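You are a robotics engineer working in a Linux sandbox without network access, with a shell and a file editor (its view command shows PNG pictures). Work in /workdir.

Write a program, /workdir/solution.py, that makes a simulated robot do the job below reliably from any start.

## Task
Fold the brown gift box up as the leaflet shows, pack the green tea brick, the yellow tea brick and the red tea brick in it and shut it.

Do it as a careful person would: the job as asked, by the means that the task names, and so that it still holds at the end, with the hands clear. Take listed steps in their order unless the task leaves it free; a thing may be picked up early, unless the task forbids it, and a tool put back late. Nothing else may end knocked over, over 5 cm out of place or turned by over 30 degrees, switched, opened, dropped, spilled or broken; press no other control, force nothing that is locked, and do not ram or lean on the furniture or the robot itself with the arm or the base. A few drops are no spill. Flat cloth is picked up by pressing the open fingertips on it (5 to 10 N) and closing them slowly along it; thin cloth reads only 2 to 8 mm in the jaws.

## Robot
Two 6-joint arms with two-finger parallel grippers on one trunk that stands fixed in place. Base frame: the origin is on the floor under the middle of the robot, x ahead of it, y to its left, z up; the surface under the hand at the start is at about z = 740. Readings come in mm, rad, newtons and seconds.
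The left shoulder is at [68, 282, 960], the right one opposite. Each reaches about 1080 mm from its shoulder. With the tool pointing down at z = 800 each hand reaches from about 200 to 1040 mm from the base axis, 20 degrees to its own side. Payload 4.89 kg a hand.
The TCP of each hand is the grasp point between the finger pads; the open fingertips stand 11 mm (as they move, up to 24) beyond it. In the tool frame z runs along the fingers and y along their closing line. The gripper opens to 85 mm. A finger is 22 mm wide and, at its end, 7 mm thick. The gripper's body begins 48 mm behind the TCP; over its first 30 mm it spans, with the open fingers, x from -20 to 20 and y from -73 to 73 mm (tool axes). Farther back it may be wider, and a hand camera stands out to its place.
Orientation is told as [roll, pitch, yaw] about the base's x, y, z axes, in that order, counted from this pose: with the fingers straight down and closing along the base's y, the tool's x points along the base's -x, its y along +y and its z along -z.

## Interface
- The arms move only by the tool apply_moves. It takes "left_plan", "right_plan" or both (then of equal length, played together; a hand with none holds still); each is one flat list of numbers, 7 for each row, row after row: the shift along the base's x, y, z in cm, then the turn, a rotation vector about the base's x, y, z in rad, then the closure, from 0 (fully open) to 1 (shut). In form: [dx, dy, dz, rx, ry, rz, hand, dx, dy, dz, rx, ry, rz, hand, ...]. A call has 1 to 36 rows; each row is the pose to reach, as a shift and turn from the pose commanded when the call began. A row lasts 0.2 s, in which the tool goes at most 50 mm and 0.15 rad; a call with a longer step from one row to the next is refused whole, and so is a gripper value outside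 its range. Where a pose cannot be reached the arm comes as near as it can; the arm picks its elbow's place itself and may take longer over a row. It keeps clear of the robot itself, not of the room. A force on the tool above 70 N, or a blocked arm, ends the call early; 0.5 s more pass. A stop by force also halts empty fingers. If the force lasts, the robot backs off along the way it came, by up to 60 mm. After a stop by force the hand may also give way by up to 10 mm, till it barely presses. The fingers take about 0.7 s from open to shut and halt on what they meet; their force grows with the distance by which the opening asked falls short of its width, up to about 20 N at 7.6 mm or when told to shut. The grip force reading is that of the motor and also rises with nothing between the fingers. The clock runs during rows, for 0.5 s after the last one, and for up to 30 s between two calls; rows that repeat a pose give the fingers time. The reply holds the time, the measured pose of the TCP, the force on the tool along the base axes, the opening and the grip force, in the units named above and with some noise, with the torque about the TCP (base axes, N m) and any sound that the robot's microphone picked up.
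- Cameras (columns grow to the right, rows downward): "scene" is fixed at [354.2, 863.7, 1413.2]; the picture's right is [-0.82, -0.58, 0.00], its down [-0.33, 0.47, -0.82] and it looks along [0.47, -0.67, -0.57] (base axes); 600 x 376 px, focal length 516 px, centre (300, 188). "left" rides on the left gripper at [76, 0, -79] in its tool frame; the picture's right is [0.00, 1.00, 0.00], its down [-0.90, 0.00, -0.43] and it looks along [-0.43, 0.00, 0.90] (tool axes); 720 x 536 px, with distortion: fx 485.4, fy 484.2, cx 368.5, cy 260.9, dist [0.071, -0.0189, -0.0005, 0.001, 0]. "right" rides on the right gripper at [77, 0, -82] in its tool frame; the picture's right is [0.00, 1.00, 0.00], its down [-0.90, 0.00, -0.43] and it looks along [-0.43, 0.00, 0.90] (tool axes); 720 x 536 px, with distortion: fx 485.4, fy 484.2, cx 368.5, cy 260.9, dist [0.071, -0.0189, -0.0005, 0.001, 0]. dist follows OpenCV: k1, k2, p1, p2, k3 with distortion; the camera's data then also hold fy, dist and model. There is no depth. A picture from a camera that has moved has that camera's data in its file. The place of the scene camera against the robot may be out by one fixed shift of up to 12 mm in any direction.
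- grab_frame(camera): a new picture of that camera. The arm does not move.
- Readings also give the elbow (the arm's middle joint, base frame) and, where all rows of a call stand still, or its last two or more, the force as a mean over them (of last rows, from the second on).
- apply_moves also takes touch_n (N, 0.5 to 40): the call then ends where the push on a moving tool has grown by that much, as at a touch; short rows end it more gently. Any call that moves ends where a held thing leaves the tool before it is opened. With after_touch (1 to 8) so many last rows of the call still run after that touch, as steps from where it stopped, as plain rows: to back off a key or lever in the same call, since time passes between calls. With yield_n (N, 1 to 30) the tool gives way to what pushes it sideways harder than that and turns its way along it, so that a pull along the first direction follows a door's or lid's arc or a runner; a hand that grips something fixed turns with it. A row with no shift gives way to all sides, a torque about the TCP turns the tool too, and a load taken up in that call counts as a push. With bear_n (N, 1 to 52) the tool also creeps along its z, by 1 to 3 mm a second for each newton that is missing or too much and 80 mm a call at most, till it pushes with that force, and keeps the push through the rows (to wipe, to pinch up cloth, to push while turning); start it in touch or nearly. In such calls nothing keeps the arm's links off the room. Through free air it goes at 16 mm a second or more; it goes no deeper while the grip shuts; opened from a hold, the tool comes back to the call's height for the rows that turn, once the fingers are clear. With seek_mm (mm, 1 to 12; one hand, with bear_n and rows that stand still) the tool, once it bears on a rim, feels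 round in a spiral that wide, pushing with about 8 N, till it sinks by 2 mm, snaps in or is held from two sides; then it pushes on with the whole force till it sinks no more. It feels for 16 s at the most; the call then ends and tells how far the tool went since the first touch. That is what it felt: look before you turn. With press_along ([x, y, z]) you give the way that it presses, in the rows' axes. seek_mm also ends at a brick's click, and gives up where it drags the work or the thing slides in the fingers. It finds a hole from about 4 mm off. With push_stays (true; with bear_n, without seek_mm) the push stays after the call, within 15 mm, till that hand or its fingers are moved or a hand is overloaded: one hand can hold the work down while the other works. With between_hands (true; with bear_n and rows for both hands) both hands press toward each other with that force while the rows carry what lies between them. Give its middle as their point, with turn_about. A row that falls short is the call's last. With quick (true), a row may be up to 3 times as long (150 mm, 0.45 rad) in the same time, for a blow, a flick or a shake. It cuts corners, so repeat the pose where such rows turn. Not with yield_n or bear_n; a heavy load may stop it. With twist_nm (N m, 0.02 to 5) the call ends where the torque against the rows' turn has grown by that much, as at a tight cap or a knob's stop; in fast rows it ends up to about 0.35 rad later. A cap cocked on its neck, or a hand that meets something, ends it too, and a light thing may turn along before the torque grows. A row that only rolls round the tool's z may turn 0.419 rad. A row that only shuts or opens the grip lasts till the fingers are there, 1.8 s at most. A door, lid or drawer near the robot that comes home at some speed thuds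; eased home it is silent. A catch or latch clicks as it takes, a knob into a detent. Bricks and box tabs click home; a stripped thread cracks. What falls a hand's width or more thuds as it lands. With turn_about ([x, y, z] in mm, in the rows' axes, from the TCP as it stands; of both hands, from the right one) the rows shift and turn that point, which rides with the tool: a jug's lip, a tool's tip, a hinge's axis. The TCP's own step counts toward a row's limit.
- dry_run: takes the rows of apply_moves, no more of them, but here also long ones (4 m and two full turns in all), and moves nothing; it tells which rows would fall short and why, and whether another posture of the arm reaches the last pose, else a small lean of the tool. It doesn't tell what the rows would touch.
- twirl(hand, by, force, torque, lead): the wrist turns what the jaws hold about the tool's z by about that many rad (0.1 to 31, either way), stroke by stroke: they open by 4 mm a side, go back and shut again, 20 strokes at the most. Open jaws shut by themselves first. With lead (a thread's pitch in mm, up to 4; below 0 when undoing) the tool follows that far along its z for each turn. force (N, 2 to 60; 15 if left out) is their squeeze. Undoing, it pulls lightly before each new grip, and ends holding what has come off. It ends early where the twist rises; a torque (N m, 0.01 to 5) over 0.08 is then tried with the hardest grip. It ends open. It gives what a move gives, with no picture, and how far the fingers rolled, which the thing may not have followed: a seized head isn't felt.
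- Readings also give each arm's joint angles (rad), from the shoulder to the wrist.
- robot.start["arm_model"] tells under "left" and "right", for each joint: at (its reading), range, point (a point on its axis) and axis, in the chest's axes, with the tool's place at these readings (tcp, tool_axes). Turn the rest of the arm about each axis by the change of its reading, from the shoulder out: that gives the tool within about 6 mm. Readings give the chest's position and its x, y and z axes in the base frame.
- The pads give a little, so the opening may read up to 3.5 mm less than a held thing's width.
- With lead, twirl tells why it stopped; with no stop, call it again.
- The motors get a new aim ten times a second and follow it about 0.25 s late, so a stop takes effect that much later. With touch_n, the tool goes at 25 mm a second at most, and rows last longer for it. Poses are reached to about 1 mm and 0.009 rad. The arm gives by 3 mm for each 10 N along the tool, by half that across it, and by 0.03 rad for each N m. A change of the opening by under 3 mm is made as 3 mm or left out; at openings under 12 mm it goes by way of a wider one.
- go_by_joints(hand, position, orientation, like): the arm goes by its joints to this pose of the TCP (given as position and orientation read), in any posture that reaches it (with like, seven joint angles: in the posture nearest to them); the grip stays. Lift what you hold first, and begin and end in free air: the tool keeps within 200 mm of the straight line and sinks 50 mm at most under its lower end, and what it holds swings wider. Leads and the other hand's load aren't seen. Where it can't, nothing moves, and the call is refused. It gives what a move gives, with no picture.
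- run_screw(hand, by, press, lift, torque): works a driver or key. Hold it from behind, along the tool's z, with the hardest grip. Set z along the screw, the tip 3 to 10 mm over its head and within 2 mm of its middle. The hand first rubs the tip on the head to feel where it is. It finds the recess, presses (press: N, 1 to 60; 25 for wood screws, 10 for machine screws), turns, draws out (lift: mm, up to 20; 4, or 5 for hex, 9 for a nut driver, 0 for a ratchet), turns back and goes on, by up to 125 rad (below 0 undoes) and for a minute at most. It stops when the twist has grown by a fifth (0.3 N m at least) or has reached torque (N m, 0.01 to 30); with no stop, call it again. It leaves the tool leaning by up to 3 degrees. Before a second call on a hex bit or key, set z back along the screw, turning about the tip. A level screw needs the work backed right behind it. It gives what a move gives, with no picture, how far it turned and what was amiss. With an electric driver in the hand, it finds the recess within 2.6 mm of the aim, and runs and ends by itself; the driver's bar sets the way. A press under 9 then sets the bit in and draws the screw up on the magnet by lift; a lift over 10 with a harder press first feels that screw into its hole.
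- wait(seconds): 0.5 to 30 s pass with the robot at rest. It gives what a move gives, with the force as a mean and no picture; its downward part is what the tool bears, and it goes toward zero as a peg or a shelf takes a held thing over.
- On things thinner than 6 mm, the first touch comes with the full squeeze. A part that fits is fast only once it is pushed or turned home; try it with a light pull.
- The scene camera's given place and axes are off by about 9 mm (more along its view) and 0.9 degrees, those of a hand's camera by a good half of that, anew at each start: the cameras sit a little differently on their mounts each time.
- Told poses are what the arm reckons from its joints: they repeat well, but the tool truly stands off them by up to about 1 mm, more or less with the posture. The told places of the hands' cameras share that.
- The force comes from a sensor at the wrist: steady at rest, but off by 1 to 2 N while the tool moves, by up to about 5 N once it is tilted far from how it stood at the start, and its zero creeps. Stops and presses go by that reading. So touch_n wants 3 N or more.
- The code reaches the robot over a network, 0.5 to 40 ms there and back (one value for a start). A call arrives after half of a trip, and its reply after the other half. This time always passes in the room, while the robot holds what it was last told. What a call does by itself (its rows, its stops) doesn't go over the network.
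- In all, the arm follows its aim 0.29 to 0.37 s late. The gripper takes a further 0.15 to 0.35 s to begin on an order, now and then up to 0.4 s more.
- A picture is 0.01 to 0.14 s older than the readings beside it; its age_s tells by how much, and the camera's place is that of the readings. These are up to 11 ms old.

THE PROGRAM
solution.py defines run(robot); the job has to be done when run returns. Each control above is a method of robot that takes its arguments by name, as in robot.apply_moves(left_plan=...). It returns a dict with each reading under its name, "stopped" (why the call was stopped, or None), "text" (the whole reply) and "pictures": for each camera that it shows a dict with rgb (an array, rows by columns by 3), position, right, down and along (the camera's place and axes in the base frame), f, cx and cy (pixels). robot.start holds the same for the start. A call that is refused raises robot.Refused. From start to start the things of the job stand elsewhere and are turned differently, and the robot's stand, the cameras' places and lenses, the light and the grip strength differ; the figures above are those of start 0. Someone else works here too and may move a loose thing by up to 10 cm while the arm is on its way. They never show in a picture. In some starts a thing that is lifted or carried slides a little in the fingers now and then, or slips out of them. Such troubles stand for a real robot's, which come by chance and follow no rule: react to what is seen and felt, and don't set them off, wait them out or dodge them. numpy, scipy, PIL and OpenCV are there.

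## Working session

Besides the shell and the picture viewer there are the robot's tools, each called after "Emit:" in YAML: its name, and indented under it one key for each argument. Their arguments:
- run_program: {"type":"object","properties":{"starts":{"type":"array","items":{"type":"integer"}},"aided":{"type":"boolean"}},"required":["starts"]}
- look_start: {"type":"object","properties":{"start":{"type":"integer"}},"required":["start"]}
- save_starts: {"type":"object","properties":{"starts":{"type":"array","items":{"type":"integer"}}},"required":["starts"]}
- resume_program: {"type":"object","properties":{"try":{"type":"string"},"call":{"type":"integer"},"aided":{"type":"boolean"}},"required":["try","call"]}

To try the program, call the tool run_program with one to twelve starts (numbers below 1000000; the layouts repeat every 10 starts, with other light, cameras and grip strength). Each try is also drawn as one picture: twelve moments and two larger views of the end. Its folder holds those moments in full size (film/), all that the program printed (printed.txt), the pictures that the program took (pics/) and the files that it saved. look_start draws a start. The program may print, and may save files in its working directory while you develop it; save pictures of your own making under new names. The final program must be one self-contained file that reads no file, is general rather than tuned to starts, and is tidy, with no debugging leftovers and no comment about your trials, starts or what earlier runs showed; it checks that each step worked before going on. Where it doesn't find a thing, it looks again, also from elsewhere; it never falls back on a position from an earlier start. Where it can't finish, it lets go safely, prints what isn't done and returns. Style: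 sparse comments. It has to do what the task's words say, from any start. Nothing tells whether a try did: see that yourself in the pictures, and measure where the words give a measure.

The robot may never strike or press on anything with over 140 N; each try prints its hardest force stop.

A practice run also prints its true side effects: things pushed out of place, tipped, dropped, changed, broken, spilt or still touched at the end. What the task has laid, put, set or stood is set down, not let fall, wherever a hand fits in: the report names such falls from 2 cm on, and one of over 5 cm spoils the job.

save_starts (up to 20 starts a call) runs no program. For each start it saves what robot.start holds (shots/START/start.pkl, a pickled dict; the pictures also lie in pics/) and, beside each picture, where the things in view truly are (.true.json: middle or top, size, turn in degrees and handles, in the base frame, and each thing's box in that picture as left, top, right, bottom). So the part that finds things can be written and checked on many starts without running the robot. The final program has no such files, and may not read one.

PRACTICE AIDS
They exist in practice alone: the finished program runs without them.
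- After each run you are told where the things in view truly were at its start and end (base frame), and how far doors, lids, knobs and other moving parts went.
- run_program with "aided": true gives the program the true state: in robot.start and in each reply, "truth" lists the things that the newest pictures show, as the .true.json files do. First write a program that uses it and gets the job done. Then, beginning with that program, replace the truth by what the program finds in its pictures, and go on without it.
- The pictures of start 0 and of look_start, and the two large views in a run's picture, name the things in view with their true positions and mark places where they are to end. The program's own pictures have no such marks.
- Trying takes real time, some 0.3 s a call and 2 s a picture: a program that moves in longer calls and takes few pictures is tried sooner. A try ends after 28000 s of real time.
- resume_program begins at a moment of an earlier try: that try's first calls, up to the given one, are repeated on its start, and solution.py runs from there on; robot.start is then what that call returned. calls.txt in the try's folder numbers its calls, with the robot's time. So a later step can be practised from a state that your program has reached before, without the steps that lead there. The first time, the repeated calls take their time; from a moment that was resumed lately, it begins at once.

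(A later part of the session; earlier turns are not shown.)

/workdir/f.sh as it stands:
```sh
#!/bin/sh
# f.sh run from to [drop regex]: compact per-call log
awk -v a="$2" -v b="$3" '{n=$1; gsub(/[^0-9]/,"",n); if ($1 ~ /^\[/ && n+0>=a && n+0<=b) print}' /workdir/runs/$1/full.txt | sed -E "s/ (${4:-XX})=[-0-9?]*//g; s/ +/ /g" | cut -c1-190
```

```bash
cd /workdir; for d in 047_start21 047_start26; do echo == $d; grep -n "== 11" runs/$d/log.txt; awk '/== 11/{f=1} f' runs/$d/log.txt | cut -c1-150 | head -60; done; ls runs/047_start27 | grep -v pkl; ls runs/047_start27/film
```

```text
== 047_start21
28:== 11 pack from call 220
== 11 pack from call 220
  [220] >put_in green
  [233] DROP green 19
  [233] >recover right
  [234] >spot green [798.5  25.7]
  [240] fit q0.96 [731.3   1.4 -89.9] err[0.3 0.4 0.1] BW=43 FL=60 | BW=46 FW=90 IW=103 LBE=88? LFE=90? LW=88 LS=89? FL=60 RBE=89 RFE=90 RW=89 RS=89 W
  [240] >spot green [731.3   1.4]
  [243] >put_in green
  [243] >rake green
  [243] >spot green [791.9  27.4]
  [248] STOP stopped in row 8 (left hand): the force on the tool changed by as much as was asked; the commanded pose now li
  [252] >spot green [745.5  14.2]
  [258] fit q0.96 [731.2   1.3 -89.9] err[0.2 0.3 0.1] BW=43 FL=60 | BW=46 FW=90 IW=103 LBE=88? LFE=90? LW=88 LS=88? FL=60 RBE=89 RFE=90 RW=89 RS=89 W
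  [258] >spot green [731.2   1.3]
  [261] >put_in green
  [261] >rake green
  [261] >spot green [792.2  27.4]
  [266] STOP stopped in row 8 (left hand): the force on the tool changed by as much as was asked; the commanded pose now li
  [270] >spot green [745.8  14.4]
  [276] fit q0.96 [731.6   1.1 -90. ] err[0.6 0.1 0. ] BW=43 FL=60 | BW=46 FW=90 IW=103 LBE=88? LFE=90? LW=88 LS=88? FL=60 RBE=89 RFE=90 RW=89 RS=89 W
  [276] >spot green [731.6   1.1]
  [279] >put_in green
  [279] >rake green
  [279] >spot green [792.7  27.3]
  [284] STOP stopped in row 9 (left hand): the force on the tool changed by as much as was asked; the commanded pose now li
  [288] >spot green [746.1  14.1]
  [294] fit q0.96 [731.9   1.3 -90.1] err[-0.1  0.3 -0.1] BW=43 FL=60 | BW=46 FW=90 IW=103 LBE=88? LFE=90? LW=88 LS=88? FL=60 RBE=89 RFE=90 RW=89 RS=8
  [294] >spot green [731.9   1.3]
  [297] >put_in green
  [297] >rake green
  [297] >spot green [792.9  27.3]
  [302] STOP stopped in row 8 (left hand): the force on the tool changed by as much as was asked; the commanded pose now li
  [306] >spot green [746.4  14.2]
  [312] fit q0.96 [732.    1.3 -90.1] err[-0.   0.3 -0.1] BW=43 FL=60 | BW=46 FW=90 IW=103 LBE=88? LFE=90? LW=88 LS=88? FL=60 RBE=89 RFE=90 RW=89 RS=8
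  [312] >spot green [732.    1.3]
  [315] >put_in green
  [315] >rake green
  [315] >spot green [793.1  27.2]
  [320] STOP stopped in row 8 (left hand): the force on the tool changed by as much as was asked; the commanded pose now li
  [324] >spot green [746.7  14.3]
  [330] fit q0.96 [732.2   1.3 -90.2] err[ 0.2  0.3 -0.2] BW=43 FL=60 | BW=46 FW=90 IW=103 LBE=88? LFE=90? LW=88 LS=88? FL=60 RBE=89 RFE=90 RW=89 RS=8
  [330] >spot green [732.2   1.3]
  [333] >put_in green
  [333] >rake green
  [333] >spot green [793.7  27.3]
  [338] STOP stopped in row 9 (left hand): the force on the tool changed by as much as was asked; the commanded pose now li
  [342] >spot green [746.9  14. ]
  [348] fit q0.96 [732.4   1.5 -90.2] err[ 0.4  0.5 -0.2] BW=43 FL=60 | BW=46 FW=90 IW=103 LBE=88? LFE=90? LW=88 LS=88? FL=60 RBE=89 RFE=90 RW=89 RS=8
  [348] >spot green [732.4   1.5]
  [351] >put_in green
  [351] >rake green
  [351] >spot green [793.7  27.3]
  [356] STOP stopped in row 8 (left hand): the force on the tool changed by as much as was asked; the commanded pose now li
  [360] >spot green [747.1  14.2]
  [366] fit q0.96 [732.5   1.4 -90.2] err[ 0.5  0.4 -0.2] BW=43 FL=60 | BW=46 FW=90 IW=103 LBE=88? LFE=90? LW=88 LS=88? FL=60 RBE=89 RFE=90 RW=89 RS=8
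  [366] >spot green [732.5   1.4]
  [369] >put_in green
  [369] >rake green
  [369] >spot green [794.   26.9]
  [374] STOP stopped in row 8 (left hand): the force on the tool changed by as much as was asked; the commanded pose now li
== 047_start26
31:== 11 pack from call 237
== 11 pack from call 237
  [237] >put_in green
  [241] >spot green [ 805.4 -370.6]
  [257] DROP green 22
  [257] >recover right
  [258] >spot green [843.1  24.8]
  [264] fit q0.97 [779.    0.3 -89.9] err[-1.   0.3  0.1] BW=44 FL=59 | BW=45 FW=90 IW=100 LBE=88? LFE=90? LW=89 LS=89? FL=59 RBE=89 RFE=90 RW=93 RS=8
  [264] >spot green [779.    0.3]
  [267] >put_in green
  [267] >rake green
  [267] >spot green [840.6  27.4]
  [272] STOP stopped in row 8 (left hand): the force on the tool changed by as much as was asked; the commanded pose now li
  [276] >spot green [793.2  13.7]
  [282] fit q0.97 [779.1  -0.1 -89.9] err[-0.9 -0.1  0.1] BW=44 FL=59 | BW=45 FW=90 IW=100 LBE=88? LFE=90? LW=89 LS=89? FL=59 RBE=89 RFE=90 RW=93 RS=8
  [282] >spot green [779.1  -0.1]
  [285] >put_in green
  [285] >rake green
  [285] >spot green [840.7  27. ]
  [290] STOP stopped in row 9 (left hand): the force on the tool changed by as much as was asked; the commanded pose now li
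  [294] >spot green [793.7  13.6]
  [300] fit q0.97 [779.1  -0.  -89.9] err[-0.9 -0.   0.1] BW=44 FL=60 | BW=45 FW=90 IW=100 LBE=88? LFE=90? LW=89 LS=89? FL=59 RBE=89 RFE=90 RW=93 RS=8
  [300] >spot green [779.1  -0. ]
  [303] >put_in green
  [303] >rake green
  [303] >spot green [841.   27.3]
  [308] STOP stopped in row 9 (left hand): the force on the tool changed by as much as was asked; the commanded pose now li
  [312] >spot green [793.7  13.5]
  [318] fit q0.97 [779.4   0.2 -90. ] err[-0.6  0.2 -0. ] BW=44 FL=59 | BW=45 FW=90 IW=100 LBE=88? LFE=90? LW=89 LS=88? FL=59 RBE=89 RFE=90 RW=93 RS=8
  [318] >spot green [779.4   0.2]
  [321] >put_in green
  [321] >rake green
  [321] >spot green [841.   27.2]
  [326] STOP stopped in row 9 (left hand): the force on the tool changed by as much as was asked; the commanded pose now li
  [330] >spot green [793.7  13.7]
  [336] fit q0.97 [779.6   0.1 -90. ] err[-0.4  0.1 -0. ] BW=44 FL=59 | BW=45 FW=90 IW=100 LBE=88? LFE=90? LW=89 LS=88? FL=59 RBE=89 RFE=90 RW=93 RS=8
  [336] >spot green [779.6   0.1]
  [339] >put_in green
  [339] >rake green
  [339] >spot green [841.1  27.5]
  [344] STOP stopped in row 9 (left hand): the force on the tool changed by as much as was asked; the commanded pose now li
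  [348] >spot green [793.9  13.6]
  [354] fit q0.97 [779.6   0.1 -90. ] err[-0.4  0.1 -0. ] BW=44 FL=59 | BW=45 FW=90 IW=100 LBE=88? LFE=90? LW=89 LS=88? FL=59 RBE=89 RFE=90 RW=93 RS=8
  [354] >spot green [779.6   0.1]
  [357] >put_in green
  [357] >rake green
  [357] >spot green [841.1  27.1]
  [362] STOP stopped in row 9 (left hand): the force on the tool changed by as much as was asked; the commanded pose now li
  [366] >spot green [794.   13.6]
  [372] fit q0.97 [779.7   0.1 -90. ] err[-0.3  0.1 -0. ] BW=44 FL=59 | BW=45 FW=90 IW=100 LBE=88? LFE=90? LW=89 LS=88? FL=59 RBE=89 RFE=90 RW=93 RS=8
  [372] >spot green [779.7   0.1]
  [375] >put_in green
  [375] >rake green
  [375] >spot green [841.4  27.4]
  [380] STOP stopped in row 9 (left hand): the force on the tool changed by as much as was asked; the commanded pose now li
  [384] >spot green [794.   13.6]
  [390] fit q0.97 [779.9   0.1 -90. ] err[-0.1  0.1 -0. ] BW=44 FL=59 | BW=45 FW=90 IW=100 LBE=88? LFE=90? LW=89 LS=88? FL=59 RBE=89 RFE=90 RW=93 RS=8
  [390] >spot green [779.9   0.1]
  [393] >put_in green
  [393] >rake green
  [393] >spot green [841.3  27.2]
calls.txt
film
film.png
full.txt
log.txt
pics
printed.txt
solution.py
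00_0s.png
01_41s.png
02_72s.png
03_112s.png
04_178s.png
05_281s.png
06_355s.png
07_497s.png
08_693s.png
09_908s.png
10_1006s.png
11_1155s.png
```

```bash
cd /workdir; sh f.sh 047_start27 402 423 'LBE|LFE|RBE|RFE|LS|RS|FW|IW'; echo; sh f.sh 047_start28 380 460 'LBE|LFE|RBE|RFE|LS|RS|FW|IW' | tail -22; echo; sh f.sh 047_start21 228 262 'LBE|LFE|RBE|RFE|LS|RS|FW|IW|LW|RW|FL'; grep -n bricks runs/047_start21/full.txt | sed -n 20,40p | cut -c1-200
```

```text
 [402] bricks z21 green[705.5 33.2 0.3 0. ] err[-0.5 -0.8 0.3] red[636.6 -0.4 0.8 0. ] err[ 0.6 -0.4 -0.2] 
 [402] bricks z21 green[705.5 33.2 0.3 0. ] err[-0.5 -0.8 0.3] red[636.6 -0.4 0.8 0. ] err[ 0.6 -0.4 -0.2] 
 [402] bare z21 yellow [707.5 -26.6 181.1 0. ] err[ 0.5 -0.6 0.1] tilt180
 [402] bricks z21 green[705.5 33.2 0.3 0. ] err[-0.5 -0.8 0.3] red[636.6 -0.4 0.8 0. ] err[ 0.6 -0.4 -0.2] 
[403] l:[62 0 60] F[ 1. 0.1 -0.1] r:[-235 0 60] F[ 1.1 0.4 -0.1] box[ 0 -1] -0 BW=44? LW=90 FL=59 RW=92 WT=85
[404] l:[61 0 49] F[ 2.1 4.1 14.4] box[ 0 -1] -0 BW=44? LW=90 FL=59 RW=92 WT=85
[405] l:[62 0 48] F[ 2.8 3.7 15.2] r:[-64 0 97] F[ 0.2 0.5 -1.1] box[ 0 -1] -0 BW=90 LW=90 LID=5 FL=59 RW=92 WT=85
[406] l:[62 0 48] F[ 2.8 3.2 15. ] r:[-25 0 76] F[-2.3 1.5 3.7] box[ 0 -1] -0 BW=91 LW=90 LID=54 FL=59 RW=92 WT=85
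[407] l:[62 0 48] F[ 2.9 3. 15. ] r:[-55 0 61] F[0.5 0.6 5.1] w76.4 box[ 0 -1] -0 BW=89 LW=90? LID=56 FL=57 RW=92 WT=85
[408] l:[62 0 48] F[ 2.9 2.1 14.8] r:[-45 0 56] F[-1.5 1.6 4. ] w63.8 box[ 0 -1] -0 BW=89 LW=90? LID=56 FL=56 RW=92 WT=85
[409] l:[110 0 61] F[ 0.6 -0.4 0. ] box[ 0 -1] -0 BW=90 LW=90 LID=56 FL=54 RW=92 WT=85
[410] l:[96 1 76] F[0.7 0.3 0.3] r:[-42 0 49] F[0.6 0.7 1.3] w63.5 box[ 0 -1] -0 BW=90 LW=90 LID=67 FL=54 RW=92 WT=85
[411] l:[58 0 67] F[ 4.7 -0.9 0.1] box[ 0 -1] -0 BW=84 LW=90? LID=73 FL=98 RW=92 WT=85
[412] l:[59 0 60] F[ 3.6 -0.2 0.2] r:[-41 -1 48] F[-0.8 2. 3.4] w64.2 box[ 0 -2] -0 BW=85 LW=90? LID=76 FL=99 RW=91 WT=85
[413] l:[61 0 55] F[ 3.4 -0.1 0.2] r:[-41 -1 46] F[-1.2 -0.3 3.9] w64.2 box[ 0 -2] -0 BW=86 LW=90? LID=79 FL=97 RW=91 WT=85
[414] l:[63 1 53] F[0.9 0.2 0.6] r:[-41 -1 42] F[-0.3 0.8 3.2] w63.8 box[ 0 -2] -0 BW=86 LW=90? LID=83 FL=92 RW=91 WT=85
[415] l:[50 0 75] F[0. 0.6 0.4] box[ 3 -2] -0 BW=86 LW=90? LID=85 FL=92 RW=91 WT=85
[416] l:[50 0 60] F[1.3 2.3 8.1] box[ 3 -2] -0 BW=87 LW=90? LID=88 FL=90 RW=91 WT=85
[417] l:[50 0 60] F[2. 2.1 8. ] r:[-110 0 111] F[ 1.6 0.6 -0.9] w63.1 box[ 3 -2] -0 BW=87? LW=90 LID=88 FL=90 RW=91 WT=85
[418] l:[50 0 59] F[-1.6 7.7 27.6] box[ 3 -2] -0 BW=87? LW=90 LID=88 FL=90 RW=91 WT=85
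[419] l:[50 0 59] F[-1.3 5.8 27.3] box[ 3 -2] -0 BW=87? LW=90 LID=88 FL=90 RW=91 WT=85
[420] l:[52 0 70] F[-0.2 0.1 -0.3] box[ 3 -2] -0 BW=87 LW=90 LID=88 FL=90 RW=91 WT=85
[421] l:[109 151 243] F[ 0.9 -0.9 0.4] r:[-107 152 243] F[ 0.6 0.4 -0.6] box[ 3 -2] -0 BW=87 LW=90? LID=88 FL=90 RW=91 WT=85
 [423] fit q0.98 [681.9 4.5 -89.7] err[-0.1 0.5 0.3] BW=85 LID=90
 [423] fit q0.98 [681.9 4.6 -89.7] err[-0.1 0.6 0.3] BW=85 LID=90
 [423] fit q0.98 [681.9 4.6 -89.7] err[-0.1 0.6 0.3] BW=85 LID=90 | BW=87 LW=90? LID=88 FL=90 RW=91 WT=85

[386] l:[62 0 60] F[-0. -1.6 1.9] r:[-235 0 60] F[-0.7 -0.4 -0.1] box[0 0] -0 BW=45? LW=91 FL=60 RW=90 WT=85
[387] l:[62 0 48] F[ 2.1 3.3 16.4] box[0 0] -0 BW=45? LW=91 FL=60 RW=90 WT=85
[388] l:[62 0 48] F[ 2.2 3.3 16.3] r:[-63 0 97] F[-2.2 0.2 -0.1] box[0 0] -0 BW=90 LW=91 LID=5 FL=60 RW=90 WT=85
[389] l:[62 0 48] F[ 2.9 2. 15.7] r:[-25 0 76] F[-5.5 1.7 6.9] box[0 0] -0 BW=91 LW=91 LID=54 FL=60 RW=90 WT=85
[390] l:[62 -1 48] F[ 3. 1.7 15.6] r:[-54 0 62] F[-1.8 1.9 6.8] w75.8 box[0 0] -0 BW=87 LW=91? LID=59 FL=53 RW=90 WT=85
[391] l:[62 -1 48] F[ 3. 1.4 15.6] r:[-45 0 56] F[-4.2 1.7 4.3] w63.6 box[0 0] -0 BW=84 LW=91? LID=63 FL=48 RW=90 WT=85
[392] l:[110 0 60] F[ 0.7 -1.2 0.3] box[0 0] -0 BW=87 LW=91 LID=61 FL=49 RW=90 WT=85
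[393] l:[96 0 75] F[ 0.6 -0.7 1.5] r:[-42 0 49] F[-1.4 -0.1 1.9] w63.3 box[0 0] -0 BW=90 LW=91 LID=67 FL=49 RW=90 WT=85
[394] l:[58 0 66] F[ 4. -1.7 0.7] r:[-42 0 51] F[-3.1 -1.1 3.5] w63.6 box[0 0] -0 BW=85 LW=91? LID=72 FL=100 RW=90 WT=85
[395] l:[59 0 59] F[ 4. -2. 1.8] r:[-41 0 48] F[-3.3 0.4 4. ] w63.6 box[ 0 -1] -0 BW=85 LW=91? LID=76 FL=100 RW=90 WT=85
[396] l:[61 0 54] F[ 3.7 -1.6 0.6] r:[-41 0 46] F[-2.9 0.2 4.7] w64.0 box[ 0 -1] -0 BW=86 LW=91? LID=79 FL=97 RW=89 WT=85
[397] l:[63 0 52] F[ 3.8 -1.2 1.3] r:[-41 0 43] F[-2.5 -1.5 5.5] w64.0 box[ 0 -1] -0 BW=86 LW=91? LID=83 FL=92 RW=89 WT=85
[398] l:[50 0 75] F[ 1. -1.2 0.4] box[2 0] -0 BW=86 LW=91? LID=85 FL=91 RW=89 WT=85
[399] l:[50 0 56] F[ 0.9 -0.9 2.1] box[2 0] -0 BW=87 LW=91? LID=89 FL=89 RW=89 WT=85
[400] r:[-110 0 111] F[-0. -0.3 -0.5] w62.9 box[2 0] -0 BW=87? LW=90 LID=89 FL=89 RW=89 WT=85
[401] l:[52 -1 48] F[-2.2 -2. 5.9] box[2 0] -0 BW=87? LW=90 LID=93 FL=87 RW=89 WT=86
[402] l:[52 -1 48] F[-0.4 0.2 7.4] box[2 0] -0 BW=87? LW=90 LID=93 FL=87 RW=89 WT=86
[403] l:[52 -1 70] F[ 0.3 -0.8 0.5] box[2 0] -0 BW=87 LW=90 LID=93 FL=87 RW=89 WT=86
[404] l:[109 151 242] F[ 2.2 -1.9 1.4] r:[-107 152 243] F[-0.8 -1. 0.3] box[2 0] -0 BW=87 LW=90? LID=93 FL=87 RW=89 WT=86
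 [406] fit q1.00 [682.7 3.8 -89.6] err[0.7 0.8 0.4] BW=85 LID=93
 [406] fit q1.00 [682.7 3.8 -89.7] err[0.7 0.8 0.3] BW=85 LID=93
 [406] fit q1.00 [682.7 3.8 -89.7] err[0.7 0.8 0.3] BW=85 LID=93 | BW=87 LW=90? LID=93 FL=87 RW=89 WT=86

[228] r:[-300 -160 37] F[-0. -0.7 -0.7] w56.0 box[0 0] -0 BW=46 WT=76?
[229] r:[ -70 -160 37] F[-0.3 -0.9 -0.6] w56.0 box[0 0] -0 BW=46 WT=76
[230] r:[ 24 -139 37] F[ 1. -1. -0.4] w56.0 box[0 0] -0 BW=46 WT=76
 [231] bricks z46 green[871.7 25.2 -4. 0. ] err[ 0.7 -0.8 -4. ] 
[232] r:[ 25 -67 74] F[ 1. -1.4 -1.1] w56.0 box[0 0] -0 BW=46 WT=76
[233] r:[ 25 -67 72] F[ 0.6 -1.2 0.1] w65.9 box[0 0] -0 BW=46 WT=76
 [233] DROP green 19
 [233] >recover right
[234] r:[ 25 -67 73] F[ 0.6 -1.1 -0.2] w62.1 box[0 0] -0 BW=46 WT=76
 [234] >spot green [798.5 25.7]
[235] r:[-401 132 261] F[ 1.1 -1.2 -0.3] box[0 0] -0 BW=46 WT=76
[236] l:[ 24 -81 188] F[ 0.9 1.2 -0.2] box[0 0] -0 BW=46 WT=76
 [237] bricks z21 green[790.8 26. 2.7 1. ] err[-3.2 0. -0.3] 
[238] l:[ 72 105 265] F[ 0.2 -0. 0.1] r:[-151 105 265] F[ 0.3 -2.1 0. ] box[0 0] -0 BW=46 WT=76
 [240] fit q0.96 [731.3 1.4 -89.9] err[0.3 0.4 0.1] BW=43
 [240] fit q0.96 [731.3 1.4 -89.9] err[0.3 0.4 0.1] BW=43 | BW=46 WT=76
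 [240] >spot green [731.3 1.4]
[241] r:[-401 132 261] F[ 0.9 -0.7 -0.1] box[0 0] -0 BW=46 WT=76
[242] l:[ 1 -40 184] F[ 1. 1.3 -0.8] box[0 0] -0 BW=46 WT=76
 [243] bricks z21 green[791.9 27.4 6. 1. ] err[-2.1 1.4 3. ] 
 [243] >put_in green
 [243] >rake green
 [243] >spot green [791.9 27.4]
[244] r:[-401 132 261] F[ 0.7 -0.6 0.1] box[0 0] -0 BW=46 WT=76
[245] l:[ 27 -74 188] F[ 0.4 0.8 -0.4] box[0 0] -0 BW=46 WT=76
 [246] bricks z21 green[791. 25.8 2. 1. ] err[-3. -0.2 -1. ] 
[247] l:[ 25 -60 69] F[ 0.3 0.8 -0.2] r:[-401 132 261] F[ 0.6 -0.3 0. ] box[0 0] -0 BW=46 WT=76
 [248] STOP stopped in row 8 (left hand): the force on the tool changed by as much as was asked; the commanded pose now li
[248] l:[ 25 -61 52] F[0.7 0.9 0.8] box[0 0] -0 BW=46 WT=76
[249] l:[ 21 -44 41] F[ 0.9 0.6 -0.5] box[0 0] -0 BW=46 WT=76
[250] l:[ 17 -30 28] F[ 0.7 0.7 -0.3] box[0 0] -0 BW=46 WT=76
[251] l:[ 13 -14 14] F[0.2 0.6 0. ] box[0 0] -0 BW=46 WT=76
[252] l:[ 13 -14 90] F[-0.2 1. -0.6] box[0 0] -0 BW=46 WT=76
 [252] >spot green [745.5 14.2]
[253] r:[-401 132 261] F[ 0.9 -0.5 -0.2] box[0 0] -0 BW=46 WT=76
[254] l:[ 13 -54 184] F[ 0.5 1.1 -0.8] box[0 0] -0 BW=46 WT=76
 [255] bricks z21 green[791.5 26.6 2.9 1. ] err[-2.5 0.6 0.9] 
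[256] l:[ 72 105 265] F[ 0.3 -0. -0.3] r:[-151 105 265] F[ 0.7 -2.7 -0.5] box[0 0] -0 BW=46 WT=76
 [258] fit q0.96 [731.2 1.3 -89.9] err[0.2 0.3 0.1] BW=43
 [258] fit q0.96 [731.2 1.3 -89.9] err[0.2 0.3 0.1] BW=43 | BW=46 WT=76
 [258] >spot green [731.2 1.3]
[259] r:[-401 132 261] F[ 0.4 -0.8 -0.4] box[0 0] -0 BW=46 WT=76
[260] l:[ 0 -40 184] F[ 0.5 1.5 -0.6] box[0 0] -0 BW=46 WT=76
 [261] bricks z21 green[792.2 27.4 4.4 1. ] err[-1.8 1.4 2.4] 
 [261] >put_in green
 [261] >rake green
 [261] >spot green [792.2 27.4]
[262] r:[-401 131 261] F[ 0.4 -0.3 -0.2] box[0 0] -0 BW=46 WT=76
73:  [66] bricks z18 green[ 896.9 -369.6   42.6    1. ] err[ 0.9  0.4 -0.4] yellow[ 798.2 -370.3   63.5    0. ] err[0.2 0.7 0.5] 
74:  [66] bricks z18 
82:  [75] bricks z18 green[ 897.3 -370.    42.9    0. ] err[ 1.3 -0.  -0.1] yellow[ 798.6 -370.7   63.     0. ] err[0.6 0.3 0. ] 
83:  [75] bricks z18 
91:  [84] bricks z18 green[ 896.8 -369.5   42.6    0. ] err[ 0.8  0.5 -0.4] yellow[ 798.1 -370.2   63.1    0. ] err[0.1 0.8 0.1] 
92:  [84] bricks z18 
247:  [222] bricks z18 green[ 896.8 -369.4   42.7    0. ] err[ 0.8  0.6 -0.3] yellow[ 798.6 -370.    64.     0. ] err[0.6 1.  1. ] 
249:  [224] bricks z18 green[ 896.5 -369.    42.9    0. ] err[ 0.5  1.  -0.1] 
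256:  [231] bricks z46 green[871.7  25.2  -4.    0. ] err[ 0.7 -0.8 -4. ] 
265:  [237] bricks z21 green[790.8  26.    2.7   1. ] err[-3.2  0.  -0.3] 
272:  [243] bricks z21 green[791.9  27.4   6.    1. ] err[-2.1  1.4  3. ] 
278:  [246] bricks z21 green[791.   25.8   2.    1. ] err[-3.  -0.2 -1. ] 
289:  [255] bricks z21 green[791.5  26.6   2.9   1. ] err[-2.5  0.6  0.9] 
296:  [261] bricks z21 green[792.2  27.4   4.4   1. ] err[-1.8  1.4  2.4] 
302:  [264] bricks z21 green[791.2  26.2   0.7   1. ] err[-2.8  0.2 -1.3] 
313:  [273] bricks z21 green[791.6  26.7   2.    1. ] err[-2.4  0.7  1. ] 
320:  [279] bricks z21 green[792.7  27.3   4.    1. ] err[-1.3  1.3  3. ] 
326:  [282] bricks z21 green[791.6  25.8  -0.2   1. ] err[-2.4 -0.2 -1.2] 
337:  [291] bricks z21 green[792.2  26.5   1.6   1. ] err[-2.8  0.5  1.6] 
344:  [297] bricks z21 green[792.9  27.3   3.2   1. ] err[-2.1  1.3  3.2] 
350:  [300] bricks z21 green[791.9  25.8  -0.6   1. ] err[-3.1 -0.2 -0.6] 
```

View /workdir/runs/047_start27/film.png

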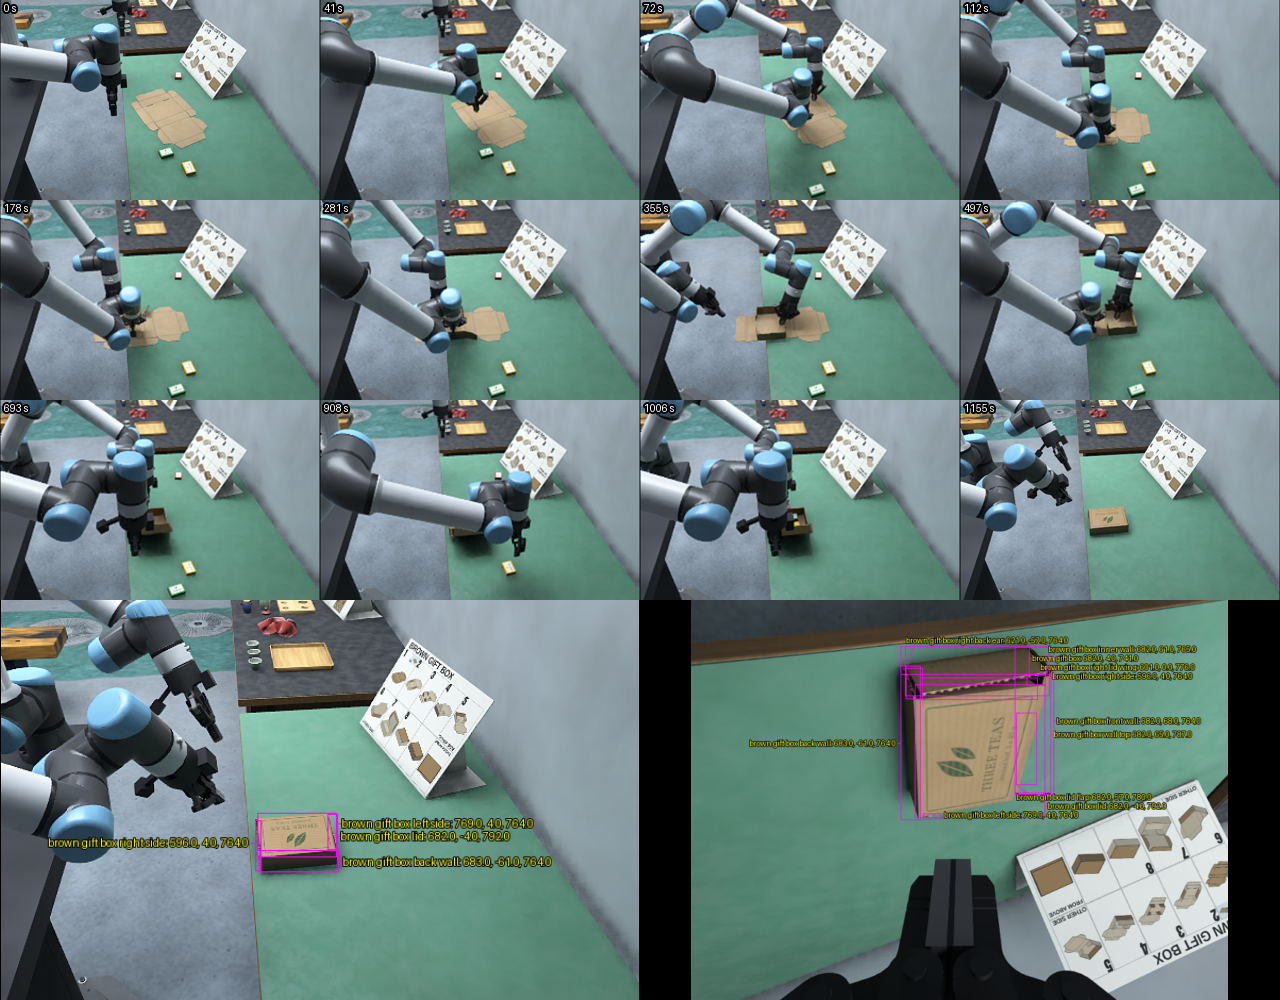

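```bash
cd /workdir; for d in runs/03[5-9]_* runs/04*; do a=$(awk '/== 5/{f=1} /== 6/{f=0} f' $d/log.txt | grep -o 'IW=[0-9]*\|WT=[0-9]*' | tail -2 | tr '\n' ' '); e=$(grep END $d/log.txt | grep -o 'IW=[0-9]*\|WT=[0-9]*\| LID=[0-9]*' | tr '\n' ' '); s=$(awk '/== 12/{f=1} f' $d/log.txt | grep fit | tail -1 | grep -o 'BW=[0-9]* LID=[0-9]* |'); [ -n "$a" ] && echo "$(basename $d) $a -> $e $s"; done
```

```text
035_start0 IW=98 WT=81  -> IW=98 WT=81  
036_start0 IW=96 WT=83  -> IW=98 WT=81  
037_start10 IW=97 WT=82  -> IW=101  LID=93 WT=78  BW=88 LID=91 |
037_start12 IW=98 WT=81  -> IW=101  LID=92 WT=78  BW=85 LID=93 |
037_start13 IW=98 WT=82  -> IW=101  LID=93 WT=78  BW=87 LID=91 |
037_start14 IW=98 WT=81  -> IW=101  LID=93 WT=78  BW=86 LID=92 |
037_start15 IW=99 WT=80  ->  BW=90 LID=88 |
037_start17 IW=95 WT=84  -> IW=99  LID=92 WT=80  BW=88 LID=93 |
037_start18 IW=93 WT=86  -> IW=94  LID=93 WT=85  BW=86 LID=92 |
037_start19 IW=97 WT=82  -> IW=100  LID=92 WT=78  BW=88 LID=93 |
038_start15 IW=92 WT=87  -> IW=92 WT=87  
039_start15 IW=93 WT=86  -> IW=93 WT=86  
040_start11 IW=94 WT=85  -> IW=94  LID=93 WT=85  BW=87 LID=91 |
040_start16 IW=96 WT=83  -> IW=96  LID=92 WT=83  BW=86 LID=92 |
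040_start20 IW=92 WT=87  -> IW=93  LID=93 WT=86  BW=86 LID=92 |
040_start22 IW=95 WT=84  -> IW=95  LID=93 WT=84  BW=87 LID=91 |
040_start23 IW=92 WT=87  -> IW=93  LID=93 WT=86  BW=87 LID=92 |
040_start24 IW=95 WT=84  -> IW=95  LID=93 WT=85  BW=88 LID=96 |
040_start27 IW=94 WT=86  -> IW=94  LID=93 WT=85  BW=85 LID=93 |
040_start28 IW=93 WT=86  -> IW=94  LID=93 WT=85  BW=84 LID=94 |
043_start21 IW=96 WT=83  ->  
043_start25 IW=93 WT=86  ->  
043_start26 IW=97 WT=82  ->  
043_start29 IW=94 WT=84  ->  
043_start30 IW=94 WT=85  ->  
043_start33 IW=94 WT=85  -> IW=94  LID=93 WT=85  BW=87 LID=91 |
044_start21 IW=99 WT=80  ->  
044_start25 IW=94 WT=85  -> IW=87  LID=93 WT=92  BW=88 LID=90 |
044_start26 IW=95 WT=84  -> IW=95  LID=93 WT=84  BW=87 LID=92 |
044_start29 IW=94 WT=85  ->  
044_start30 IW=94 WT=85  -> IW=94  LID=93 WT=85  BW=87 LID=92 |
044_start33 IW=93 WT=86  ->  
046_start31 IW=94 WT=84  -> IW=97  LID=92 WT=82  BW=88 LID=90 |
046_start32 IW=94 WT=85  -> IW=94  LID=93 WT=85  BW=87 LID=91 |
046_start34 IW=93 WT=86  -> IW=93  LID=93 WT=86  BW=88 LID=90 |
046_start35 IW=94 WT=85  -> IW=94  LID=93 WT=85  BW=86 LID=92 |
046_start37 IW=94 WT=85  -> IW=94  LID=93 WT=85  BW=86 LID=93 |
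046_start38 IW=94 WT=85  -> IW=95  LID=93 WT=84  BW=87 LID=92 |
046_start39 IW=93 WT=86  -> IW=94  LID=93 WT=85  BW=86 LID=92 |
046_start40 IW=92 WT=87  -> IW=93  LID=93 WT=86  BW=87 LID=91 |
046_start43 IW=93 WT=86  -> IW=93  LID=93 WT=86  BW=87 LID=91 |
047_start21 IW=99 WT=80  ->  
047_start22 IW=91 WT=88  -> IW=92  LID=93 WT=87  BW=86 LID=92 |
047_start24 IW=94 WT=86  -> IW=94  LID=93 WT=85  BW=87 LID=91 |
047_start26 IW=97 WT=82  ->  
047_start27 IW=92 WT=87  -> IW=94  LID=88 WT=85  BW=85 LID=90 |
047_start28 IW=93 WT=86  -> IW=94  LID=93 WT=86  BW=85 LID=93 |
047_start29 IW=94 WT=86  -> IW=94  LID=93 WT=85  BW=87 LID=91 |
047_start36 IW=98 WT=81  -> IW=102  LID=93 WT=77  BW=86 LID=92 |
```

```bash
cd /workdir; for r in 047_start36 047_start21 047_start27; do a=$(grep "== 5" runs/$r/log.txt | grep -o '[0-9]*$'); b=$(grep "== 6" runs/$r/log.txt | grep -o '[0-9]*$'); echo $r $a $b; sh f.sh $r $a $b 'LBE|RBE|LS|RS'; done
```

```text
047_start36 162 192
 [162] fit q0.99 [704.4 -0.2 0.5] err[-0.6 -0.2 -0.5] LFE=79 RFE=82
 [162] fit q0.99 [704.5 -0.2 0.5] err[-0.5 -0.2 -0.5] LFE=79 RFE=82
 [162] fit q0.99 [704.5 -0.2 0.5] err[-0.5 -0.2 -0.5] LFE=79 RFE=82 | LFE=82 RFE=82
[163] r:[-199 0 84] F[-0.3 -1.2 3.4] box[0 0] 0 LFE=82 RFE=82
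[164] l:[45 0 14] F[-1.1 -0.2 1.4] box[0 0] 0 LFE=82 RFE=82
[165] l:[45 0 4] F[-5.9 1.7 18.4] box[0 0] 0 LFE=82 RFE=82
[166] l:[46 -1 4] F[-3.4 0.6 18.2] r:[-82 0 73] F[-2.3 -1.7 1.6] box[0 0] 0 FW=80 IW=6 LFE=88 RFE=88 WT=7
[167] l:[46 -1 4] F[-2.8 0.5 17.8] r:[-76 0 85] F[-1.4 -1.4 3.6] box[1 0] 0 FW=81 IW=4 LFE=88 RFE=88 WT=5
[168] l:[46 -1 4] F[-1.9 0.3 17.6] r:[-37 0 69] F[-2. -1.6 6.2] box[1 0] 0 FW=92 IW=13 LFE=104 RFE=104 WT=38
[169] l:[46 -1 4] F[-1. 0.2 17.2] r:[-31 0 51] F[-2.4 -1.2 11.1] box[1 0] 0 FW=91 IW=43 LFE=98 RFE=98 WT=48
[170] l:[46 -1 4] F[-1.8 0.1 17.4] r:[-38 0 31] F[ 5.4 1.6 12. ] box[1 0] 0 FW=88 IW=98 LFE=89 RFE=89 WT=50
[171] l:[46 -1 4] F[-2.5 0.2 17.9] r:[-39 -1 27] F[3.5 0.9 5.9] box[1 0] 0 FW=89 IW=105 LFE=89 RFE=89 WT=53
[172] l:[46 -1 4] F[-1.9 0.3 17.8] r:[-141 0 90] F[-0.1 -1.9 2.6] box[1 0] 0 FW=52 IW=61 LFE=85 RFE=85 WT=30
[173] l:[46 -1 4] F[-2.3 -0.1 17.8] r:[-78 0 42] F[-0.8 -1.4 2.6] w70.0 box[1 0] 0 FW=52 IW=61 LFE=85 RFE=85 WT=30
[174] l:[47 0 4] F[-1.8 0. 17.7] r:[-52 -1 7] F[ 1.9 -1.5 1. ] w28.1 box[1 0] 0 FW=88 IW=105 LFE=89 RFE=89 WT=47
[175] l:[46 0 4] F[-2.1 0.3 18. ] r:[-54 0 6] F[ 3.4 -1.2 -1.8] w22.8 box[1 0] 0 FW=89 IW=113 LFE=90 RFE=90 WT=46
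[176] l:[47 0 4] F[-1.6 0.3 17.7] r:[-56 -1 5] F[-1.9 -1.1 0.1] w16.3 box[1 0] 0 FW=90 IW=121 LFE=90 RFE=90 WT=48
[177] l:[47 0 4] F[-1.3 0.2 17.5] r:[-60 0 5] F[-5.3 -1.1 0.2] w10.0 box[1 0] 0 FW=91 IW=122 LFE=90 RFE=90 WT=57
[178] l:[47 0 4] F[-1.1 0.3 17.9] r:[-60 0 6] F[ 0.9 0.5 -2.1] w9.2 box[1 0] 0 1 FW=91 IW=120 LFE=90 RFE=90 WT=59
[179] l:[ 15 121 87] F[ 0.2 -0. -0.2] box[1 0] 0 FW=91 IW=120 LFE=90 RFE=90 WT=60
[180] r:[15 0 8] F[-0.6 -0.2 -0.4] w9.2 box[76 0] 0 FW=91 IW=120 LFE=90 RFE=90 WT=60
[181] l:[-60 55 58] F[-0.5 -0.1 2.2] box[1 0] 0 FW=91 IW=120 LFE=90 RFE=90 WT=60
[182] l:[-60 55 56] F[-4. -0.2 24.1] r:[-60 -1 6] F[ 0.9 -0.3 -7. ] w9.2 box[ 1 -1] -1 FW=90 IW=119 LFE=90 RFE=90 WT=60
[183] l:[-59 55 55] F[-2.6 -0.6 22.8] r:[-60 0 9] F[1.8 0.5 0.7] w13.7 box[ 1 -1] -1 FW=90 IW=106 LFE=90 RFE=90 WT=70
[184] l:[-59 55 55] F[-2.9 -0.6 22.9] r:[-60 0 9] F[ 0.1 -0.1 1.1] w9.2 box[ 1 -1] -1 FW=90 IW=110 LFE=90 RFE=90 WT=70
[185] l:[-59 55 55] F[-4.5 -0.4 30.3] box[ 1 -1] -1 FW=90 IW=110 LFE=90 RFE=90 WT=70
 [186] TEXT ['heard: click, click']
[186] l:[-58 55 54] F[-1.4 -0.9 27.5] r:[-61 -1 9] F[-0.5 -0.2 -0.2] w13.2 box[ 1 -1] -1 FW=91 IW=98 LFE=90 RFE=90 WT=81
[187] l:[-60 121 87] F[-0.6 -0.2 -0.4] box[0 1] -1 FW=89 IW=98 LFE=90 RFE=90 WT=81
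[188] r:[-60 -1 9] F[-0.5 -0.1 -0.1] w25.9 box[0 1] -1 FW=89 IW=98 LFE=90 RFE=90 WT=81
[189] r:[-60 0 90] F[-0.2 -0.2 0.1] w25.9 box[0 1] -1 FW=89 IW=98 LFE=90 RFE=90 WT=81
[190] l:[ 11 114 282] F[-0.1 0.4 -0.5] r:[ 9 -114 282] F[-1.5 1.1 -0.1] box[0 1] -1 FW=89 IW=98 LFE=90 RFE=90 WT=81
 [192] fit q1.00 [780.2 0.4 0. ] err[ 0.2 -0.6 0. ] FW=88
 [192] fit q1.00 [780.2 0.4 0. ] err[ 0.2 -0.6 0. ] FW=88
 [192] fit q1.00 [780.2 0.4 0. ] err[ 0.2 -0.6 0. ] FW=88 | FW=89 IW=98 LFE=90 RFE=90 WT=81
047_start21 128 156
 [128] fit q0.99 [655.1 -0.1 0.5] err[ 1.1 -0.1 0.5] LFE=81 RFE=81
 [128] fit q0.99 [655.2 -0.1 0.5] err[ 1.2 -0.1 0.5] LFE=81 RFE=80
 [128] fit q0.99 [655.2 -0.1 0.5] err[ 1.2 -0.1 0.5] LFE=81 RFE=80 | LFE=83 RFE=83
[129] r:[-199 0 84] F[ 3.4 0.8 -1.1] box[-1 0] -1 LFE=83 RFE=83
[130] l:[45 0 15] F[-1.2 1.2 -1. ] box[-1 0] -1 LFE=83 RFE=83
[131] l:[45 0 4] F[-5.7 2.8 17. ] box[-1 0] -1 LFE=83 RFE=83
[132] l:[46 0 4] F[-3.7 2.2 16.5] r:[-82 0 73] F[ 1.3 0.4 -2. ] box[0 0] -1 FW=81 IW=5 LFE=88 RFE=88 WT=6
[133] l:[46 0 4] F[-3. 1.9 16.2] r:[-75 0 85] F[1.3 1.7 0.7] box[0 0] -1 FW=83 IW=4 LFE=88 RFE=88 WT=5
[134] l:[46 0 4] F[-2.5 1.7 16.1] r:[-36 0 68] F[1.6 1.5 4.1] box[0 0] -1 FW=92 IW=13 LFE=104 RFE=104 WT=41
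[135] l:[46 0 4] F[-1.7 1.7 15.6] r:[-31 0 50] F[-3.1 -0.9 9.8] box[1 0] -1 FW=91 IW=41 LFE=98 RFE=98 WT=52
[136] l:[46 0 4] F[-2.2 1.7 16.1] r:[-39 -1 27] F[5.2 0.6 7.3] box[1 0] -1 FW=88 IW=92 LFE=89 RFE=89 WT=61
[137] l:[46 0 4] F[-2.7 1.9 16. ] r:[-39 0 26] F[ 3.1 -0. 5.6] box[0 0] -1 FW=88 IW=93 LFE=89 RFE=89 WT=62
[138] l:[46 0 4] F[-2.6 1.7 16.1] r:[-140 -1 89] F[ 4.2 0.8 -1.6] box[0 0] -1 FW=52 IW=54 LFE=85 RFE=85 WT=35
[139] l:[46 0 4] F[-2.8 1.3 16. ] r:[-77 -1 41] F[ 4.2 1.7 -1.5] w70.1 box[0 0] -1 FW=52 IW=54 LFE=85 RFE=85 WT=35
[140] l:[47 0 4] F[-0.1 1.6 15.3] r:[-51 -1 6] F[0.1 0.3 1.6] w28.2 box[2 0] 0 FW=88 IW=96 LFE=89 RFE=89 WT=57
[141] l:[47 0 4] F[-0.3 1.7 15.1] r:[-54 -1 4] F[-1.9 -1.2 -0.4] w21.1 box[2 0] 0 FW=89 IW=106 LFE=90 RFE=90 WT=57
 [142] STOP stopped in row 4 (right hand): the held thing left the tool; the commanded pose is now the measured one
[142] r:[-55 0 5] F[-0.5 -0.3 -1. ] w16.0 box[3 0] -1 FW=90 IW=113 LFE=90 RFE=90 WT=57
[143] l:[48 0 4] F[ 2. 1.8 16.5] r:[-55 0 5] F[ 1. -0. -1.1] w15.7 box[3 0] -1 FW=90 IW=114 LFE=90 RFE=90 WT=57
[144] l:[48 0 4] F[ 1.8 1.7 16.4] r:[-58 0 5] F[-2. 1.3 -0.7] w9.3 box[3 0] 0 FW=91 IW=120 LFE=90 RFE=90 WT=59
[145] l:[48 0 4] F[ 1. 1.7 17. ] r:[-58 0 6] F[ 3.4 0.5 -2.5] w9.3 box[3 0] 0 FW=91 IW=120 LFE=90 RFE=90 WT=60
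[146] l:[ 15 121 85] F[-0.8 0.7 -0.5] box[2 0] 0 FW=90 IW=119 LFE=90 RFE=90 WT=60
[147] r:[15 0 8] F[ 0. 0.2 -1.1] w9.3 box[76 -1] 0 FW=90 IW=119 LFE=90 RFE=90 WT=60
[148] l:[-60 55 58] F[-1. 1.9 2.9] box[ 1 -1] -1 1 FW=90 IW=119 LFE=90 RFE=90 WT=60
[149] l:[-59 55 56] F[-7. 1.4 26.2] r:[-60 -1 6] F[ 2.5 -2.1 -6.8] w9.3 box[ 2 -1] -1 1 FW=90 IW=115 LFE=90 RFE=90 WT=65
 [150] TEXT ['heard: click, click']
[150] l:[-58 55 54] F[-3. 0.4 21.5] r:[-60 0 9] F[-0.2 -0.2 -1.2] w12.8 box[ 1 -1] -1 FW=91 IW=99 LFE=90 RFE=90 WT=80
[151] l:[-60 121 85] F[-1. 0.4 -0.3] box[ 1 -1] -1 FW=90 IW=99 LFE=90 RFE=90 WT=80
[152] r:[-60 0 8] F[-0.1 -0.2 -1. ] w25.6 box[ 1 -1] -1 FW=90 IW=99 LFE=90 RFE=90 WT=80
[153] r:[-60 0 90] F[ 0.2 0.4 -1. ] w25.6 box[ 1 -1] -1 FW=90 IW=99 LFE=90 RFE=90 WT=80
[154] l:[ 12 114 281] F[-0.9 0.6 -0.5] r:[ 10 -114 283] F[ 1.1 0.3 -0.3] box[ 1 -1] -1 FW=90 IW=99 LFE=90 RFE=90 WT=80
 [156] fit q1.00 [731.3 -0.2 -0.1] err[ 0.3 -0.2 -0.1] FW=90
 [156] fit q1.00 [731.2 -0.2 -0.1] err[ 0.2 -0.2 -0.1] FW=90
 [156] fit q1.00 [731.2 -0.2 -0.1] err[ 0.2 -0.2 -0.1] FW=90 | FW=90 IW=99 LFE=90 RFE=90 WT=80
047_start27 115 142
 [115] fit q0.97 [603.3 0.4 -1. ] err[-0.7 -0.6 0. ] LFE=82 RFE=81
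 [115] fit q0.97 [603.3 0.3 -0.9] err[-0.7 -0.7 0.1] LFE=82 RFE=80
 [115] fit q0.97 [603.3 0.3 -0.9] err[-0.7 -0.7 0.1] LFE=82 RFE=80 | LFE=84 RFE=82
[116] r:[-199 0 84] F[-0.7 -0.9 -0.7] box[1 1] -0 LFE=84 RFE=82
[117] l:[46 0 15] F[-0.4 -0.8 -0.3] box[1 1] -0 LFE=84 RFE=82
[118] l:[46 0 5] F[-5.6 0.8 19. ] box[1 1] -0 LFE=84 RFE=82
[119] l:[47 0 5] F[-3. 0.7 19.3] r:[-82 0 73] F[-2.5 -0.4 -1.4] box[2 1] -0 FW=78 IW=6 LFE=88 RFE=87 WT=7
[120] l:[47 0 5] F[-2.4 0.4 19.3] r:[-75 1 85] F[-1.8 -1.5 -1. ] box[2 1] -0 FW=82 IW=4 LFE=88 RFE=88 WT=5
[121] l:[48 0 5] F[-1.5 0.1 18.8] r:[-37 0 70] F[-1. -1.3 3.7] box[2 1] -0 FW=91 IW=13 LFE=100 RFE=98 WT=39
[122] l:[48 0 5] F[-1.3 0.3 18.9] r:[-30 1 48] F[ 0.9 -0.6 4.5] box[2 1] -0 FW=90 IW=12 LFE=97 RFE=97 WT=81
[123] l:[47 -1 5] F[-1.6 -0.1 18.8] r:[-38 1 30] F[ 6.5 -0.2 10.5] box[2 1] -0 FW=88 IW=49 LFE=90 RFE=90 WT=98
[124] l:[47 -1 5] F[-2.6 -0.1 19.3] r:[-39 1 30] F[ 5.2 -0.1 8.8] box[2 1] -0 FW=88 IW=52 LFE=90 RFE=90 WT=98
[125] l:[47 -1 5] F[-2.5 -0.2 19.6] r:[-140 0 90] F[-0.9 -0.8 -1. ] box[2 1] -0 FW=52 IW=29 LFE=88 RFE=87 WT=58
[126] l:[47 -1 5] F[-3.1 -0.7 19.4] r:[-78 0 42] F[-1.7 -1.4 -0.8] w69.9 box[2 1] -0 FW=52 IW=29 LFE=88 RFE=87 WT=62
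[127] l:[48 -1 5] F[-1.7 -0.6 19. ] r:[-52 0 8] F[1.5 0.3 2.2] w28.5 box[2 1] -0 FW=88 IW=58 LFE=90 RFE=90 WT=97
[128] l:[47 -1 5] F[-2.1 -0.4 19.1] r:[-52 0 7] F[ 7.1 -0.1 1.4] w24.7 box[2 1] -0 FW=89 IW=62 LFE=90 RFE=90 WT=96
[129] l:[47 -1 5] F[-2.3 -0.3 19.7] r:[-54 0 7] F[ 3.1 -0.7 1.6] w20.1 box[2 1] -0 FW=88 IW=83 LFE=90 RFE=90 WT=82
[130] l:[48 -1 5] F[-1.6 -0.5 19. ] r:[-58 0 8] F[-3.9 -0.6 2.5] w11.0 box[2 1] -0 FW=90 IW=107 LFE=90 RFE=90 WT=70
[131] l:[48 -1 5] F[-2. -0.4 19.7] r:[-59 0 8] F[ 3.3 -0.6 -0.9] w9.1 box[2 1] -0 FW=90 IW=109 LFE=90 RFE=90 WT=72
[132] l:[ 17 120 87] F[ 0.6 0.6 -0.2] box[1 0] -0 FW=90 IW=109 LFE=90 RFE=90 WT=72
[133] r:[16 0 7] F[-1. -0.5 -0.6] w9.1 box[77 0] -0 FW=90 IW=108 LFE=90 RFE=90 WT=72
[134] l:[-59 55 58] F[0.6 1.7 0. ] box[1 0] -0 FW=90 IW=108 LFE=90 RFE=90 WT=72
[135] l:[-59 55 56] F[-4.4 1. 23.2] box[1 0] -0 FW=90 IW=107 LFE=90 RFE=90 WT=73
 [136] TEXT ['heard: click, click']
[136] l:[-58 55 55] F[-1.4 1.4 19.6] r:[-61 0 8] F[-0.4 -0.2 0.1] w13.3 box[1 0] -0 FW=91 IW=92 LFE=90 RFE=90 WT=86
[137] l:[-60 121 86] F[ 0.7 1.1 -0.5] box[1 0] -0 FW=89 IW=92 LFE=90 RFE=90 WT=87
[138] r:[-60 0 8] F[-0.2 -0.6 -0.4] w25.8 box[1 0] -0 FW=89 IW=92 LFE=90 RFE=90 WT=87
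[139] r:[-60 0 90] F[-0.3 -0.3 -0.8] w25.8 box[1 0] -0 FW=89 IW=92 LFE=90 RFE=90 WT=87
[140] l:[ 10 113 283] F[-0. 0.8 -0.3] r:[ 13 -115 283] F[-0.9 0.8 -1. ] box[1 0] -0 FW=89 IW=92 LFE=90 RFE=90 WT=87
 [142] fit q1.00 [680.1 -1.2 -1.2] err[ 0.1 -0.2 -0.2] FW=88
 [142] fit q1.00 [680.1 -1.2 -1.2] err[ 0.1 -0.2 -0.2] FW=88
 [142] fit q1.00 [680.1 -1.2 -1.2] err[ 0.1 -0.2 -0.2] FW=88 | FW=89 IW=92 LFE=90 RFE=90 WT=87
```

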